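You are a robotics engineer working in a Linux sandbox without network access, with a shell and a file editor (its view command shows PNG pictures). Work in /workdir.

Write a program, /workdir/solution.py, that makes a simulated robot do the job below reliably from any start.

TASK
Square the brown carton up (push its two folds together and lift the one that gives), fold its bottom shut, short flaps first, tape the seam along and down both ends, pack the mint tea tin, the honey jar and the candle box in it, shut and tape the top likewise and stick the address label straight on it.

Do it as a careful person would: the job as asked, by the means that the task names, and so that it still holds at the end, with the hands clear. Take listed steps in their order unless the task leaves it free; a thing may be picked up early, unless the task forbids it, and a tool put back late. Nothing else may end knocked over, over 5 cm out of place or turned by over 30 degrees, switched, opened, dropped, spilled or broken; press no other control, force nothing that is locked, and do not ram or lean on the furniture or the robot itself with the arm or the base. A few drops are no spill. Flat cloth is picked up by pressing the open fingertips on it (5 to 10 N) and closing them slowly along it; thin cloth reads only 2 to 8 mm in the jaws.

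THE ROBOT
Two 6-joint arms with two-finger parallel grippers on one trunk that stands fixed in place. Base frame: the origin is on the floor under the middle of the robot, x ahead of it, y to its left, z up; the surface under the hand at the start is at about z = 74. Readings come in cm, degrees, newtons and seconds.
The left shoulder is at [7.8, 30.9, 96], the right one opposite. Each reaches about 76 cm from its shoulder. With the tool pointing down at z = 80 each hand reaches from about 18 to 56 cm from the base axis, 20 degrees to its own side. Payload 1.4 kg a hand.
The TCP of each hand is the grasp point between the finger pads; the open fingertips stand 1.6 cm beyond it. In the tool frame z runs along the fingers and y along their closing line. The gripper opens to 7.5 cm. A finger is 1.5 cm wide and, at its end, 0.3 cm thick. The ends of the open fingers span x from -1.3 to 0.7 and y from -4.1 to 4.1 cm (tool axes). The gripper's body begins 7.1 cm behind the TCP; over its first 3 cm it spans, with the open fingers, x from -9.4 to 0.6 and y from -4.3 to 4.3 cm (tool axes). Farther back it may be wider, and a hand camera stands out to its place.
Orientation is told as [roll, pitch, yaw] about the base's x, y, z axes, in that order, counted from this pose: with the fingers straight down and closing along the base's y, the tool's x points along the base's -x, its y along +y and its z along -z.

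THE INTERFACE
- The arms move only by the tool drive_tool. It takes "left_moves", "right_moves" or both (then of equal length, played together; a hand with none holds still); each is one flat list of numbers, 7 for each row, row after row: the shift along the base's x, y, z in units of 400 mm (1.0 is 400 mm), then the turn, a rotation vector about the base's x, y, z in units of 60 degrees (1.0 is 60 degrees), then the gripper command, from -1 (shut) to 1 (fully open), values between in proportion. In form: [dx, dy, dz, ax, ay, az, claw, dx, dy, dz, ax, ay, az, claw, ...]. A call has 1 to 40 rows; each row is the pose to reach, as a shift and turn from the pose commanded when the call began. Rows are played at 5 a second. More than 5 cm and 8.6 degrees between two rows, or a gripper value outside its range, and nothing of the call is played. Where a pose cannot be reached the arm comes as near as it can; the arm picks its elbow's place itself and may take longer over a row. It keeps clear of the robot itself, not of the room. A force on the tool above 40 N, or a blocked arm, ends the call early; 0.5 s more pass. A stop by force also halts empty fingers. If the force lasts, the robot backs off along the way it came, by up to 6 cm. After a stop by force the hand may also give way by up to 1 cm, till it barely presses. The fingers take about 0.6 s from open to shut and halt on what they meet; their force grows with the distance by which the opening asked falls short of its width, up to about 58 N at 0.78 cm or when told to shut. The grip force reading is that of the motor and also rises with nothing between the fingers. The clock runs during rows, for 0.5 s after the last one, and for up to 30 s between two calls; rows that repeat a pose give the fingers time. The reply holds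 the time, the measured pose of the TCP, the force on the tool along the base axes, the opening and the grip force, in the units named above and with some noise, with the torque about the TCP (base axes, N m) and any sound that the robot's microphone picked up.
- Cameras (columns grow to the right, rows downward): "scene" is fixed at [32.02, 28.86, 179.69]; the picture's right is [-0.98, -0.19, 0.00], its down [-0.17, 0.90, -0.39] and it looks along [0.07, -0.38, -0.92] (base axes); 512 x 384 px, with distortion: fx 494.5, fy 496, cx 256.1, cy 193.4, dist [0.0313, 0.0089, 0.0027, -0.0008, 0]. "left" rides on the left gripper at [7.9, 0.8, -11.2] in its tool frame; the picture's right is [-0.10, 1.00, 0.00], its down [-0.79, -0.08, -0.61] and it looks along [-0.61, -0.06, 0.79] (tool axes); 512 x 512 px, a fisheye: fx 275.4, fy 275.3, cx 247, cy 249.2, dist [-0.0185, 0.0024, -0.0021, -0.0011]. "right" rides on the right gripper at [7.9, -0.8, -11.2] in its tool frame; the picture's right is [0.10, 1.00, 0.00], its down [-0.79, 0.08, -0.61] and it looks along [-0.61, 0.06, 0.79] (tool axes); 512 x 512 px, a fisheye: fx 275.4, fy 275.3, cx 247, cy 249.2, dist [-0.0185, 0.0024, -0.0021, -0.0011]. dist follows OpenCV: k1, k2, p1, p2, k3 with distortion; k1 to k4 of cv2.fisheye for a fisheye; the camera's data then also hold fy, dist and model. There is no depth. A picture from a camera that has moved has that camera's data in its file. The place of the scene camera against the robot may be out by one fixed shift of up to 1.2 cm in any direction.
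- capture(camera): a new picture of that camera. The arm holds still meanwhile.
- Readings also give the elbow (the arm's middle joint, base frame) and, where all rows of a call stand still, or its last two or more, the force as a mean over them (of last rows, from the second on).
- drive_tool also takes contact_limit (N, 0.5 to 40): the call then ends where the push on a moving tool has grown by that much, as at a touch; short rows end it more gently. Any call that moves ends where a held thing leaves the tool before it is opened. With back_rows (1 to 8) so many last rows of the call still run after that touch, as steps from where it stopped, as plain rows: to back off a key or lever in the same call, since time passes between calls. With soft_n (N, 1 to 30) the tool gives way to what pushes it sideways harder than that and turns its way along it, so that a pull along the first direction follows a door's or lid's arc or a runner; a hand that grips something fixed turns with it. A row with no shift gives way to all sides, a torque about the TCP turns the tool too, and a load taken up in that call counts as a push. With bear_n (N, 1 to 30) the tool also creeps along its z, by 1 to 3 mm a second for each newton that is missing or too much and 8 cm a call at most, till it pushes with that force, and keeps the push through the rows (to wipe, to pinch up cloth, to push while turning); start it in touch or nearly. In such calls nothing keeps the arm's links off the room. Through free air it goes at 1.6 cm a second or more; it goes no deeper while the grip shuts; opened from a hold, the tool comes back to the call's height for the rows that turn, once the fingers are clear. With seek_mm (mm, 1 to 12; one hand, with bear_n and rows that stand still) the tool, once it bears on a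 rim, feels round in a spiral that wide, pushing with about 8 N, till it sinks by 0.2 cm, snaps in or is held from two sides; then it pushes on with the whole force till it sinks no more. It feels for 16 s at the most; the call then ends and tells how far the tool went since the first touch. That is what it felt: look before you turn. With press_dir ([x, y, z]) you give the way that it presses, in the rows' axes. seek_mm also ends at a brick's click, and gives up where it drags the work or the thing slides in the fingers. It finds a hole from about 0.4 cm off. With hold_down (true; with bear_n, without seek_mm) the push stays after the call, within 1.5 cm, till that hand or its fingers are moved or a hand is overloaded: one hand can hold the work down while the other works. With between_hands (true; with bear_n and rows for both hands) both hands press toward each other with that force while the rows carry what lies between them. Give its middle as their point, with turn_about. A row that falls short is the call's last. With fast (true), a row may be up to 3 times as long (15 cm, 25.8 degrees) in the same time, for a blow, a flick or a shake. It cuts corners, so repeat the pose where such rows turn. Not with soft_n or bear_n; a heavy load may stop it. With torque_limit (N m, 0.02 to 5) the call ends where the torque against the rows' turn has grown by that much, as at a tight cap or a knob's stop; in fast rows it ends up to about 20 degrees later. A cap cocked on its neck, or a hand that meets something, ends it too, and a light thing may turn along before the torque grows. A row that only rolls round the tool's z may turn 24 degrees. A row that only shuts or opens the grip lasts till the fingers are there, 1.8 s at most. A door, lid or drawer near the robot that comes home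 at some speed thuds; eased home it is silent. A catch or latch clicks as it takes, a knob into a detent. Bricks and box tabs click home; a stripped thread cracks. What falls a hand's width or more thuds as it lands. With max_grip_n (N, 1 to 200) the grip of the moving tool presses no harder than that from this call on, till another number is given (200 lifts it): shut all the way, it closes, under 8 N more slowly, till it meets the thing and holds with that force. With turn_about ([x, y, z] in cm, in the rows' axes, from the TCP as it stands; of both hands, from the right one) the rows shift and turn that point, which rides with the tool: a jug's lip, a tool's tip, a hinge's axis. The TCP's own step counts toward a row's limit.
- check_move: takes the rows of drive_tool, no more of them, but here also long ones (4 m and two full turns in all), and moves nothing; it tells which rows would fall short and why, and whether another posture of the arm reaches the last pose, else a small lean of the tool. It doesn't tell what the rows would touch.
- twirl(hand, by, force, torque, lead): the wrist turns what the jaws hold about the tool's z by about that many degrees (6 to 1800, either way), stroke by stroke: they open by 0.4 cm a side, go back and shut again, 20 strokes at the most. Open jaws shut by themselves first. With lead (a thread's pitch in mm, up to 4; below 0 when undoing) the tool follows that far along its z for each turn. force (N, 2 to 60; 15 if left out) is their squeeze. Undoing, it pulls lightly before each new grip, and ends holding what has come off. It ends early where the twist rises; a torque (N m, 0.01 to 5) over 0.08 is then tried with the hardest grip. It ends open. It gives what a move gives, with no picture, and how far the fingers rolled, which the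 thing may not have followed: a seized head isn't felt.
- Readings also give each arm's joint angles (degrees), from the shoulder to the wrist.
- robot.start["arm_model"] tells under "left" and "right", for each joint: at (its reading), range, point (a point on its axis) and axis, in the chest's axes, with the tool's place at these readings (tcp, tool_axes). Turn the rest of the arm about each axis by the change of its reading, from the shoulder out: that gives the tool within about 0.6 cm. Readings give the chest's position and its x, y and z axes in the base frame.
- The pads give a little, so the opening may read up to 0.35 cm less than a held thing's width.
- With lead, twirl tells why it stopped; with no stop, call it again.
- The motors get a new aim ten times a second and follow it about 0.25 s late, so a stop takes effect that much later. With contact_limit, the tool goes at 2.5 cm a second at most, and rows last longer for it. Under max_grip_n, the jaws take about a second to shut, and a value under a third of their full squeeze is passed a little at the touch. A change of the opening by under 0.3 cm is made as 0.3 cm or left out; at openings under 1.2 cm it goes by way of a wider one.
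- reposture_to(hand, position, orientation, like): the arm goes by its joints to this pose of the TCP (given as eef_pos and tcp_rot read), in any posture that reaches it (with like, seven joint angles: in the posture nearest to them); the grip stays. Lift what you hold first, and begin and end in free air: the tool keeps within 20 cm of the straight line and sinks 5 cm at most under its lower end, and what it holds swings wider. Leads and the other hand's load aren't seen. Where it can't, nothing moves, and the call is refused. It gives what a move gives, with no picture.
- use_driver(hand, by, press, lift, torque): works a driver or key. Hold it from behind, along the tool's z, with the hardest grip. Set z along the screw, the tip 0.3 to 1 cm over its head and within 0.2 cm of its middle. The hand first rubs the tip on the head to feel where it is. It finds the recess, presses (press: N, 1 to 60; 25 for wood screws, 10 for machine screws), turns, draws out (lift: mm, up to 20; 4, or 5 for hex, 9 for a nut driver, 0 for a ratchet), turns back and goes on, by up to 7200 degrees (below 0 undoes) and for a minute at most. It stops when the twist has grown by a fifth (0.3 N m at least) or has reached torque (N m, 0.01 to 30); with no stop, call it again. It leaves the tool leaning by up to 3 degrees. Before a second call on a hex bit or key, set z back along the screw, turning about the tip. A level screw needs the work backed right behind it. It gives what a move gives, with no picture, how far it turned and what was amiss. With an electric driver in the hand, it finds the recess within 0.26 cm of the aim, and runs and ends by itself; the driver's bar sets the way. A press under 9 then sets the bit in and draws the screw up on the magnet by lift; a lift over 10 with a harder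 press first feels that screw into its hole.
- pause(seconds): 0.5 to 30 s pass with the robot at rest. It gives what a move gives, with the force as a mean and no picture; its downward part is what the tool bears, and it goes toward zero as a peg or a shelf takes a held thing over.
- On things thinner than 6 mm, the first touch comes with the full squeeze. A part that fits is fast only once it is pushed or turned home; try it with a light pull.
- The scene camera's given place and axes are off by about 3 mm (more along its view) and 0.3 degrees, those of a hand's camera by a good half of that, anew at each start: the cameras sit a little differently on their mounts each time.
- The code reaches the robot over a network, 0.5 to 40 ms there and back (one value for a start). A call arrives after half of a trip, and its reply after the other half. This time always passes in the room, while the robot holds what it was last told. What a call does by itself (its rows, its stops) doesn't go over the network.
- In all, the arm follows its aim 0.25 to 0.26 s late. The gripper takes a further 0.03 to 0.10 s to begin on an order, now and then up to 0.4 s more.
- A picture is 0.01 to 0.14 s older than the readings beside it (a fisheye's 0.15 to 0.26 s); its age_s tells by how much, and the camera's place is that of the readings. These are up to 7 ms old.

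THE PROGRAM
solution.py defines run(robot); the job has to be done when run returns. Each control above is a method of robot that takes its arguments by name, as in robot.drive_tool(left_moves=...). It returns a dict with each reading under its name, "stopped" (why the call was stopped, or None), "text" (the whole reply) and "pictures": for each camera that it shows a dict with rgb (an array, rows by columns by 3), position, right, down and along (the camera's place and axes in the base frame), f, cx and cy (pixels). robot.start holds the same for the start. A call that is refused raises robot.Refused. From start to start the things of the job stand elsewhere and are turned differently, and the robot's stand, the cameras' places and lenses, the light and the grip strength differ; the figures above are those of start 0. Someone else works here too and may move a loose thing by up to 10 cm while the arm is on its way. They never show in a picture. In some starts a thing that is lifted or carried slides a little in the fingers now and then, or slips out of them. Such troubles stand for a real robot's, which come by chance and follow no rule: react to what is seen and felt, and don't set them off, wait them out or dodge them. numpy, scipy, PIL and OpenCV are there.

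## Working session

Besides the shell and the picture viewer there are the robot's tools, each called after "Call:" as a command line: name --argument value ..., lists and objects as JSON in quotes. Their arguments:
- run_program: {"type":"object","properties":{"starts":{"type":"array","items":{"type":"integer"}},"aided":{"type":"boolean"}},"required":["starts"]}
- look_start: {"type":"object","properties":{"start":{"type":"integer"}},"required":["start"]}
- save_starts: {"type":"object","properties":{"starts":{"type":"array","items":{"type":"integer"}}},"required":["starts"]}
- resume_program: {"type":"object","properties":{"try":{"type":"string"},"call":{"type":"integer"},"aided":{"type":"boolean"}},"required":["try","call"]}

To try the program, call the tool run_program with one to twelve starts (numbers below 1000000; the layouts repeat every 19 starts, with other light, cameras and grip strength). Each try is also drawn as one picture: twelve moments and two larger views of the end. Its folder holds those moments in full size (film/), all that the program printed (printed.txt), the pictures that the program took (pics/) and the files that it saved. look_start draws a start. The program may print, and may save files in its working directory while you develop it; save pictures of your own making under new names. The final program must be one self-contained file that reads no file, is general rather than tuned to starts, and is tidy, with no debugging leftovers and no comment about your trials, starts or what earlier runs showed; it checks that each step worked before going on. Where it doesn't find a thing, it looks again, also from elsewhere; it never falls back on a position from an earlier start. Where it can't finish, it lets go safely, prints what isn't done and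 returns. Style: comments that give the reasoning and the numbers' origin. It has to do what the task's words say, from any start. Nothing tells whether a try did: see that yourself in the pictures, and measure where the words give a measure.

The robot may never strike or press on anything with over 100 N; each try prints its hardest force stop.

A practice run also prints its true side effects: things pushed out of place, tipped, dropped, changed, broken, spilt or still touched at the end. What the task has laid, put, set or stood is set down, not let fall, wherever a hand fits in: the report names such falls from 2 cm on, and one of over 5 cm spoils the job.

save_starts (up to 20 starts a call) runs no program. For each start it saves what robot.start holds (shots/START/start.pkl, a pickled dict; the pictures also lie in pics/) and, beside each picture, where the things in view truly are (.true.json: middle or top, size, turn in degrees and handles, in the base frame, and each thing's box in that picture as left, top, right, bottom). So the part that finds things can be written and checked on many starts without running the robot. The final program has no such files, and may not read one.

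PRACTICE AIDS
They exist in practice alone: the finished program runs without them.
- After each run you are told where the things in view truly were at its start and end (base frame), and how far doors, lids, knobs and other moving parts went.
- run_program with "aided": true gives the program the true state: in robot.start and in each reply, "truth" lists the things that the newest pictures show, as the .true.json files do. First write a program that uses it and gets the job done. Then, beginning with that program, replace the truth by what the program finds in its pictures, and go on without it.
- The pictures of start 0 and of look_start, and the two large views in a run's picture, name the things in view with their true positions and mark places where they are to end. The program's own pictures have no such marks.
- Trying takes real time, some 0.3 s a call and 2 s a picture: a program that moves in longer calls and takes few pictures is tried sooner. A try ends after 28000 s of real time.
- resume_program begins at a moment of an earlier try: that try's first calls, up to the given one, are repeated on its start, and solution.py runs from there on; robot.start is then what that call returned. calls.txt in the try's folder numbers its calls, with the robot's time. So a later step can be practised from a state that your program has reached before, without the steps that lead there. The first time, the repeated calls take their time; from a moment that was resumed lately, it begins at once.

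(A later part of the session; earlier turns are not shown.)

```bash
cd /workdir && wc -l p/*.py && cat s1.py && nproc && ls runs | tail -20
```

```text
   218 p/a_base.py
   262 p/b_robot.py
   300 p/c_plan.py
    92 p/d_calib.py
   170 p/e_things.py
   155 p/f_see.py
   166 p/g_bench.py
    92 p/h_gun.py
   305 p/i_square.py
   124 p/j_flaps.py
   127 p/k_tape.py
    86 p/l_pack.py
    68 p/m_label.py
    51 p/n_run.py
    83 p/z_dev.py
  2299 total
def st_aside(b): b.gun0 = b.__dict__.get('gun0') or b.things['tape gun']; lay_gun_aside(b, flat_place(b))
def st_back(b): take_gun(b, PLAIN_GRIP); set_down(b, b.right, b.gun0); park(b.rig, b.right, b.space())
def st_label(b): b.look(b.carton, b.left, b.right, aim=True); park(b.rig, b.right, b.space()); stick_label(b); park(b.rig, b.left, b.space())
def st_top(b):
    for g in GOODS: b.things.pop(g.name, None)
    fold_top(b)
def st_bottom(b): b.failures and square_up(b); fold_bottom(b)
STEPS = dict(aside=st_aside, open=open_carton, square=square_up, bottom=st_bottom, tape=shut_bottom, over=tip_over, spread=turn_over, tin=lambda b: pack(b, TIN.name), jar=lambda b: pack(b, JAR.name),
             candles=lambda b: pack(b, CANDLES.name), top=st_top, tape2=tape_seam, back=st_back, label=st_label)
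def dev_steps(bench, first, last):
    names = list(STEPS)
    for k in names[names.index(first):names.index(last) + 1]: attempt(bench, STEPS[k]); mark(bench, k)
def dev_main(robot):
    bench = dev_survey(robot); mark(bench, 'survey'); dev_steps(bench, 'aside', 'tape')
2
094_start15
094_start18
094_start4
094_start5
094_start7
094_start9
095_start15
096_start15
097_start15
098_start15
099_start0
100_start0
101_start0
101_start13
101_start18
101_start2
101_start4
101_start5
101_start7
101_start9
```

```bash
cd /workdir && cat p/a_base.py p/b_robot.py
```

```text
"""Makes up a flat carton, packs three goods in it, tapes it shut and labels it.

The arms' readings are off by up to some centimetres, so the program first calibrates both arms from their cameras.
After that every step goes the same way: look, plan the hands' postures against a box model of the room, move,
and look again to see whether it worked. Lengths are in cm, angles in degrees, forces in N.
"""
import math
from contextlib import suppress
from dataclasses import dataclass, replace

import cv2
import numpy as np
from scipy.spatial.transform import Rotation, Slerp


class Trouble(Exception):
    """A step could not be planned or did not work."""


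class Stopped(Trouble):
    """The robot ended a move early."""


# ---------------------------------------------------------------- geometry

X, Y, Z = np.eye(3)
TABLE = 74.0
RANDOM = np.random.default_rng(0)      # shared by all searches, so that a second attempt finds other postures


def vec(*values):
    return np.array(values, float)


def norm(v):
    return np.linalg.norm(v, axis=-1)


def unit(v):
    return v / norm(v)[..., None]


def dot(a, b):
    return (a * b).sum(-1)


def sin(degrees):
    return np.sin(np.radians(degrees))


def cos(degrees):
    return np.cos(np.radians(degrees))


def wrap(angle, period=360):
    return (angle + period / 2) % period - period / 2


def about(axis, degrees):
    """Rotation matrices about the x, y or z axis (0, 1, 2), one for each angle given."""
    R = np.zeros(np.shape(degrees) + (3, 3))
    i, j = (axis + 1) % 3, (axis + 2) % 3
    R[..., axis, axis] = 1
    R[..., i, i] = R[..., j, j] = cos(degrees)
    R[..., j, i] = sin(degrees)
    R[..., i, j] = -R[..., j, i]
    return R


def rx(degrees):
    return about(0, degrees)


def ry(degrees):
    return about(1, degrees)


def rz(degrees):
    return about(2, degrees)


def turned(rotation_vector):
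    return Rotation.from_rotvec(rotation_vector, degrees=True).as_matrix()


def rotvec(R):
    return Rotation.from_matrix(R).as_rotvec(degrees=True)


def apply(R, v):
    return (R @ v[..., None])[..., 0]


def frame(z, x):
    """The rotation with this z axis whose x axis is nearest to x."""
    z = unit(z)
    x = unit(x - z * (x @ z))
    return np.column_stack([x, np.cross(z, x), z])


def grid(*axes):
    return np.stack(np.meshgrid(*axes, indexing='ij'), -1).reshape(-1, len(axes)).astype(float)


def steps_between(a, b, step, turn):
    return max(1, math.ceil(max(norm(b[0] - a[0]) / step, norm(rotvec(b[1] @ a[1].T)) / turn)))


def between(a, b, count):
    """Evenly spaced poses (position, rotation) after a, up to b."""
    w = rotvec(b[1] @ a[1].T)
    return [(a[0] + (b[0] - a[0]) * t, turned(w * t) @ a[1]) for t in np.arange(1, count + 1) / count]


def box(centre, size, R=np.eye(3)):
    return vec(*centre), R, vec(*size) / 2


def bar(a, b, width, across):
    return box((a + b) / 2, (width, width, norm(b - a) + width * 0.9), frame(b - a, across))


def box_distance(points, boxes):
    """Distance of each point to the nearest box, negative inside it."""
    points = points.astype(np.float32)
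    least = np.full(points.shape[:-1], 99, np.float32)
    for centre, R, half in boxes:
        out = np.abs(points @ R.astype(np.float32) - (centre @ R).astype(np.float32)) - half.astype(np.float32)
        most = np.maximum(np.maximum(out[..., 0], out[..., 1]), out[..., 2])
        out = np.maximum(out, 0)
        least = np.minimum(least, np.where(most > 0, np.sqrt(np.einsum('...i,...i', out, out)), most))
    return least


def balls(points, radius):
    return np.c_[points, np.full(len(points), float(radius))]


def search(cost, low, high, tries=3000, rounds=5):
    """Least cost within bounds, by random tries that narrow round the best few. cost takes rows of parameters."""
    low, high = vec(*low), vec(*high)
    x = RANDOM.uniform(low, high, (tries, len(low)))
    f = cost(x)
    for i in range(rounds):
        best = np.argsort(f)[:max(2, 24 >> i)]
        spread = np.minimum(high - low, 90) * 0.12 * 0.65 ** i
        new = np.clip(x[RANDOM.choice(best, 240)] + RANDOM.normal(0, spread, (240, len(low))), low, high)
        x, f = np.vstack([x[best], new]), np.r_[f[best], cost(new)]
    return x[f.argmin()], f.min()


# ---------------------------------------------------------------- kinematics

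# Link lengths and joint ranges as robot.start["arm_model"] has them, for the six joints that move.
# side is +1 for the left arm and -1 for the right one, which is its mirror image.
UPPER_ARM, FOREARM, WRIST_LINK, ELBOW_BEND = 26.4, 25.22, 7.41, 13.76
WRIST = vec(-4.395, 0, -16.6)          # where the last two axes cross, in the tool frame
Q_MIN, Q_MAX = vec(-148, -88, 2, -88, 2, -118), vec(173, 118, 175, 88, 178, 118)
DOWN = np.diag([-1.0, 1.0, -1.0])      # the tool's axes at roll = pitch = yaw = 0
TIP = vec(-0.3, 0, 1.6)                # the middle of the fingers' ends, in the tool frame


def shoulder(side):
    return vec(6, 30 * side, 96)


def chain(side, q):
    """Tool position and rotation for joint angles q, with a point on each joint's axis and that axis."""
    swing = rz(-side * q[..., 0])
    outward, across = swing[..., 0], swing[..., 1]

    def link(pitch, length):
        return length * (outward * sin(pitch)[..., None] + Z * cos(pitch)[..., None])

    pitch = q[..., 1:4].sum(-1)
    base = shoulder(side) + 0 * outward
    hinge = base + 2 * outward
    elbow = hinge + link(q[..., 1], UPPER_ARM)
    knuckle = elbow + link(q[..., 1] + q[..., 2] - ELBOW_BEND, FOREARM)
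    wrist = knuckle + link(pitch, WRIST_LINK)
    last = swing @ ry(pitch)
    R = last @ rx(-side * (q[..., 4] - 90)) @ rz(-side * q[..., 5])
    axes = [-side * Z, across, across, across, -side * last[..., 0], -side * R[..., 2]]
    return wrist - R @ WRIST, R, [base, hinge, elbow, knuckle, wrist, wrist], axes


def forward(side, q):
    return chain(side, q)[:2]


def inverse(side, p, R):
    """Joint angles for tool poses, elbow up. Out of reach the elbow comes out straight."""
    wrist = p + R @ WRIST - shoulder(side)
    azimuth = np.degrees(np.arctan2(wrist[..., 1], wrist[..., 0]))
    swing, z = rz(azimuth), R[..., 2]
    pitch = (np.degrees(np.arctan2(dot(z, swing[..., 0]), z[..., 2])) + 30) % 360 - 30
    q5 = 90 + side * np.degrees(np.arcsin(np.clip(dot(z, swing[..., 1]), -1, 1)))
    axis5 = (swing @ ry(pitch))[..., 0]
    q6 = side * np.degrees(np.arctan2(dot(axis5, R[..., 1]), dot(axis5, R[..., 0])))
    out = np.hypot(wrist[..., 0], wrist[..., 1]) - 2 - WRIST_LINK * sin(pitch)
    up = wrist[..., 2] - WRIST_LINK * cos(pitch)
    bend = np.degrees(np.arccos(np.clip((out ** 2 + up ** 2 - UPPER_ARM ** 2 - FOREARM ** 2) / (2 * UPPER_ARM * FOREARM), -1, 1)))
    q2 = np.degrees(np.arctan2(out, up) - np.arctan2(FOREARM * sin(bend), UPPER_ARM + FOREARM * cos(bend)))
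    q3 = bend + ELBOW_BEND
    return np.stack([-side * azimuth, q2, q3, pitch - q2 - q3, q5, q6], -1)


def weight_torques(q):
    """What the arm's own weight puts on each joint, in N m."""
    pitch = q[..., 1:4].sum(-1)
    wrist = (0.8 + 0.44 * sin(q[..., 4])) * sin(pitch)
    elbow = wrist + 5.07 * sin(q[..., 1] + q[..., 2] - ELBOW_BEND)
    return np.stack([0 * pitch, elbow + 8.1 * sin(q[..., 1]), elbow, wrist, -0.44 * cos(pitch) * cos(q[..., 4]), 0 * pitch], -1)


def tip_at(point, R):
    """The tool pose that puts the fingertips at this point."""
    return point - R @ TIP, R
# ---------------------------------------------------------------- arms

# The joints are springs. These stiffnesses (N m/rad) and the friction in Arm.lead are fitted to the difference
# between commanded and measured joint angles; the gears' give (degrees per N m) and play to the cameras' places.
STIFFNESS = vec(80, 80, 80, 10, 10, 10)
GIVE = vec(0, 0.045, 0.08, 0.53, 0.9, 0)
PLAY = vec(0.14, 0.04, 0, 0.04, 0.08, 0.17)
TRIM_LIMIT = vec(4, 4, 4, 12, 12, 8)      # degrees of extra lead, about 12 N at the fingertips
NO_FORCE = np.zeros(3)


class Arm:
    """One arm. Joint angles are always those that it reports; poses are where the tool truly is."""

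    def __init__(self, name, reply):
        self.name, self.side = name, 1 if name == 'left' else -1
        self.offsets, self.shift = np.zeros(6), np.zeros(3)       # of the joints' zeros and of the whole arm
        self.eye_shift, self.eye_turn = np.zeros(3), np.eye(3)    # of the camera on its mount
        self.let_go()
        self.read(reply)
        self.rest()
        self.grip = self.gap

    def let_go(self):
        self.cargo = None                 # what it carries, as it last stood, and the tool's pose in that thing's frame
        self.held = np.zeros((0, 4))      # balls (x, y, z, radius) that fill what it carries, in the tool frame
        self.load = (0, np.zeros(3))      # that thing's weight and centre of mass

    def read(self, reply):
        angles = Rotation.from_euler('xyz', reply[self.name + '_tcp_rot'], degrees=True)
        self.reading = vec(*reply[self.name + '_eef_pos']), angles.as_matrix() @ DOWN
        # Both are rounded, so their mean is finer than either. The third of the seven joints never moves.
        self.q = (inverse(self.side, *self.reading) + np.delete(reply[self.name + '_joint angles'], 2)) / 2
        self.gap = reply[self.name + '_finger_gap']

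    def rest(self):
        """Takes the place where the arm stands as its aim, as the robot does after a stop."""
        self.command, self.aim = self.reading, self.q.copy()
        self.heading, self.trim = np.zeros(6), np.zeros(6)

    def true(self, q):
        return q + self.offsets + GIVE * weight_torques(q + self.offsets)

    def pose_at(self, q):
        p, R = forward(self.side, self.true(q))
        return p + self.shift, R

    @property
    def pose(self):
        return self.pose_at(self.q)

    @property
    def goal(self):
        return self.pose_at(self.aim)

    @property
    def tip(self):
        p, R = self.pose
        return p + R @ TIP

    @property
    def lag(self):
        """How far the fingertips stand from their aim: the surest sign of contact on these soft arms."""
        p, R = self.goal
        return self.tip - p - R @ TIP

    def margin(self, q):
        """Degrees to the nearest joint limit, which binds the true and the reported angle, or to a stretched elbow."""
        low, high = q + np.minimum(self.offsets, 0), q + np.maximum(self.offsets, 0)
        return np.minimum(np.minimum(low - Q_MIN, Q_MAX - high).min(-1) - 1.5, low[..., 2] - 34)

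    def solve(self, p, R):
        q = inverse(self.side, p - self.shift, R)
        q = q - GIVE * weight_torques(q) - self.offsets
        return q, self.margin(q)

    def lead(self, q, heading, push):
        """How far the command must lie beyond q for the arm to get there and push with this force (and torque)."""
        p, R, joints, axes = chain(self.side, q + self.offsets)

        def torques(point, force):
            return vec(*[np.cross(point - joint, force) @ axis for joint, axis in zip(joints, axes)]) / 100

        wanted = torques(p, push[:3]) + torques(p + R @ self.load[1], Z * self.load[0])
        if len(push) == 6:
            wanted += np.array(axes) @ push[3:] / 100
        # Friction grows with the weight that a joint bears.
        borne = weight_torques(q + self.offsets)
        friction = vec(0.3, 0.25, 0.3, 0.5, 0.58, 0.55) + vec(0, 0.11, 0.11, 0.4, 1.2, 0) * abs(borne)
        return np.degrees(wanted / STIFFNESS) + heading * friction + vec(0, 0, -0.2, 0, 0, 0) + self.trim


class Rig:
    """The robot's controls in terms of true poses and of forces."""

    def __init__(self, robot):
        self.robot = robot
        self.left, self.right = self.arms = Arm('left', robot.start), Arm('right', robot.start)
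        self.scene_shift, self.scene_turn = np.zeros(3), np.eye(3)
        self.heard = ''

    def other(self, arm):
        return self.right if arm is self.left else self.left

    def capture(self, name):
        return Camera(name, self.robot.capture(camera=name)['pictures'][name], self)

    def play(self, rows, **options):
        """Runs {arm: [(joint angles, force), ...]}, all lists equally long."""
        commands = {}
        for arm, own in rows.items():
            before, heading, commands[arm] = arm.aim, arm.heading, []
            for q, push in own:
                # Friction turns round as soon as a joint has gone a tenth of a degree the other way.
                heading = np.clip(heading + (q - before) / 0.1, -1, 1)
                ahead = np.clip(q + arm.lead(q, heading, push), Q_MIN + 0.3, Q_MAX - 0.3)
                commands[arm].append((forward(arm.side, ahead), q, heading))
                before = q
        # The lead may stretch a row beyond the 5 cm and 8.6 degrees that are allowed.
        sequence, last = [], {arm: arm.command for arm in rows}
        for row in zip(*commands.values()):
            row = dict(zip(rows, row))
            count = max(steps_between(last[arm], row[arm][0], 4.9, 8.4) for arm in rows)
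            parts = {arm: between(last[arm], row[arm][0], count) for arm in rows}
            sequence += [{arm: (parts[arm][i], *row[arm][1:]) for arm in rows} for i in range(count)]
            last = {arm: row[arm][0] for arm in rows}
        for i in range(0, len(sequence), 40):
            self.drive(sequence[i:i + 40], options)

    def drive(self, part, options):
        moves = {}
        for arm in part[0]:
            p0, R0 = arm.command
            poses = [row[arm][0] for row in part]
            moves[arm.name + '_moves'] = [float(v) for p, R in poses
                                          for v in (*(p - p0) / 40, *rotvec(R @ R0.T) / 60, arm.grip / 3.75 - 1)]
        try:
            reply = self.robot.drive_tool(**moves, **options)
        except self.robot.Refused as refusal:
            raise Stopped(str(refusal))
        for arm in self.arms:
            arm.read(reply)
        lines = reply['text'].split('\n')
        self.heard += ' '.join(line for line in lines if line.startswith('heard'))
        why = reply['stopped'] or ' '.join(line for line in lines if 'out of reach' in line or 'would meet' in line)
        for arm in part[0]:
            arm.command, arm.aim, arm.heading = part[-1][arm]
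            if why:
                arm.rest()
        if why:
            raise Stopped(why)

    def follow(self, paths, step=1.0, hold=0, steer=(), **options):
        """Takes each arm in {arm: [(position, rotation[, force]), ...]} through its poses, in straight lines.

        Arms in steer make up for their lag every third row, and so overcome a resistance that isn't known.
        """
        rows, last = {arm: [] for arm in paths}, {arm: arm.goal for arm in paths}
        for poses in zip(*paths.values()):
            count = max(steps_between(last[arm], pose, step, min(3 * step + 1.5, 7)) for arm, pose in zip(paths, poses))
            for arm, pose in zip(paths, poses):
                for p, R in between(last[arm], pose, count):
                    q, margin = arm.solve(p, R)
                    if margin < -1:
                        raise Trouble(f'the {arm.name} arm cannot reach {p.round()}')
                    rows[arm].append((q, pose[2] if len(pose) > 2 else NO_FORCE))
                last[arm] = pose
        rows = {arm: own + own[-1:] * hold for arm, own in rows.items()}
        total = len(next(iter(rows.values())))
        chunk = 3 if steer else total
        for i in range(0, total, chunk):
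            self.play({arm: own[i:i + chunk] for arm, own in rows.items()}, **options)
            for arm in steer:
                if norm(arm.lag) > 3:
                    raise Trouble(f'the {arm.name} hand is held up')
                arm.trim = np.clip(arm.trim + 0.8 * (arm.aim - arm.q), -TRIM_LIMIT, TRIM_LIMIT)

    def move(self, arm, *poses, **options):
        self.follow({arm: poses}, **options)

    def shift(self, arm, by, **options):
        p, R = arm.goal
        self.move(arm, (p + by, R), **options)

    def settle(self, arm):
        """Works off the few millimetres by which an arm comes to rest beside its aim."""
        for _ in range(3):
            if norm(arm.lag) < 0.15:
                break
            arm.trim = np.clip(arm.trim + 0.8 * (arm.aim - arm.q), -TRIM_LIMIT, TRIM_LIMIT)
            self.move(arm, arm.goal, hold=1)

    def jaws(self, arm, gap, **options):
        arm.grip = float(np.clip(gap, 0, 7.5))
        self.move(arm, arm.goal, hold=6 if gap == 0 else 3, **options)


# ---------------------------------------------------------------- cameras

# What the shut gripper covers of its own camera's picture, and the fisheye's image circle.
GRIPPER_OUTLINE = np.array([(245, 200), (272, 243), (316, 298), (330, 335), (388, 338), (388, 422), (338, 457), (338, 512),
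                            (156, 512), (156, 457), (104, 422), (104, 338), (162, 335), (176, 295), (218, 243)])
HAND_MASK = cv2.fillPoly(cv2.circle(np.zeros((512, 512), np.uint8), (247, 249), 292, 255, -1), [GRIPPER_OUTLINE], 0)


class Camera:
    """One picture with the lens and the place that it was taken from."""

    def __init__(self, name, data, rig):
        self.name, self.rgb = name, data['rgb']
        self.focal, self.centre = vec(data['f'], data.get('fy', data['f'])), vec(data['cx'], data['cy'])
        self.lens, self.fisheye = vec(*data.get('dist', [0] * 5)), data.get('model') == 'fisheye'
        u, _, vt = np.linalg.svd(np.column_stack([data['right'], data['down'], data['along']]))
        self.given = vec(*data['position']), u @ vt
        self.postures = {arm.name: (arm.q - PLAY * arm.heading, arm.gap) for arm in rig.arms}
        self.mask = HAND_MASK if self.fisheye else np.full(self.rgb.shape[:2], 255, np.uint8)
        for arm in rig.arms:
            if arm.name == name:
                p, R = arm.reading
                self.given = (self.given[0] - p) @ R, R.T @ self.given[1]
        self.place(rig)

    def place(self, rig):
        """Sets the camera's true pose from the rig's calibration."""
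        if self.name == 'scene':
            self.p, self.R = self.given[0] + rig.scene_shift, rig.scene_turn @ self.given[1]
        else:
            arm = getattr(rig, self.name)
            p, R = arm.pose_at(self.postures[self.name][0])
            self.p, self.R = p + R @ (self.given[0] + arm.eye_shift), R @ arm.eye_turn @ self.given[1]

    def distort(self, x, y):
        k = self.lens
        r2 = x * x + y * y
        gain = 1 + r2 * (k[0] + r2 * (k[1] + r2 * k[4]))
        return np.stack([x * gain + 2 * k[2] * x * y + k[3] * (r2 + 2 * x * x), y * gain + k[2] * (r2 + 2 * y * y) + 2 * k[3] * x * y], -1)

    def stretch(self, angle):
        k, a2 = self.lens, angle * angle
        return 1 + a2 * (k[0] + a2 * (k[1] + a2 * (k[2] + a2 * k[3])))

    def project(self, points):
        c = (points - self.p) @ self.R
        if self.fisheye:
            r = np.hypot(c[..., 0], c[..., 1]) + 1e-9
            angle = np.minimum(np.arctan2(r, c[..., 2]), 1.4)
            return c[..., :2] * (angle * self.stretch(angle) / r)[..., None] * self.focal + self.centre
        depth = np.maximum(c[..., 2], 1)
        return self.distort(np.clip(c[..., 0] / depth, -2, 2), np.clip(c[..., 1] / depth, -2, 2)) * self.focal + self.centre

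    def rays(self, pixels):
        """Unit vectors toward these pixels, in the camera's axes."""
        seen = (pixels - self.centre) / self.focal
        if self.fisheye:
            r = angle = norm(seen) + 1e-9
            for _ in range(6):
                angle = r / self.stretch(angle)
            return np.c_[seen * (np.sin(angle) / r)[:, None], np.cos(angle)]
        ideal = seen
        for _ in range(6):
            ideal = ideal + seen - self.distort(*ideal.T)
        return unit(np.c_[ideal, np.ones(len(ideal))])
```

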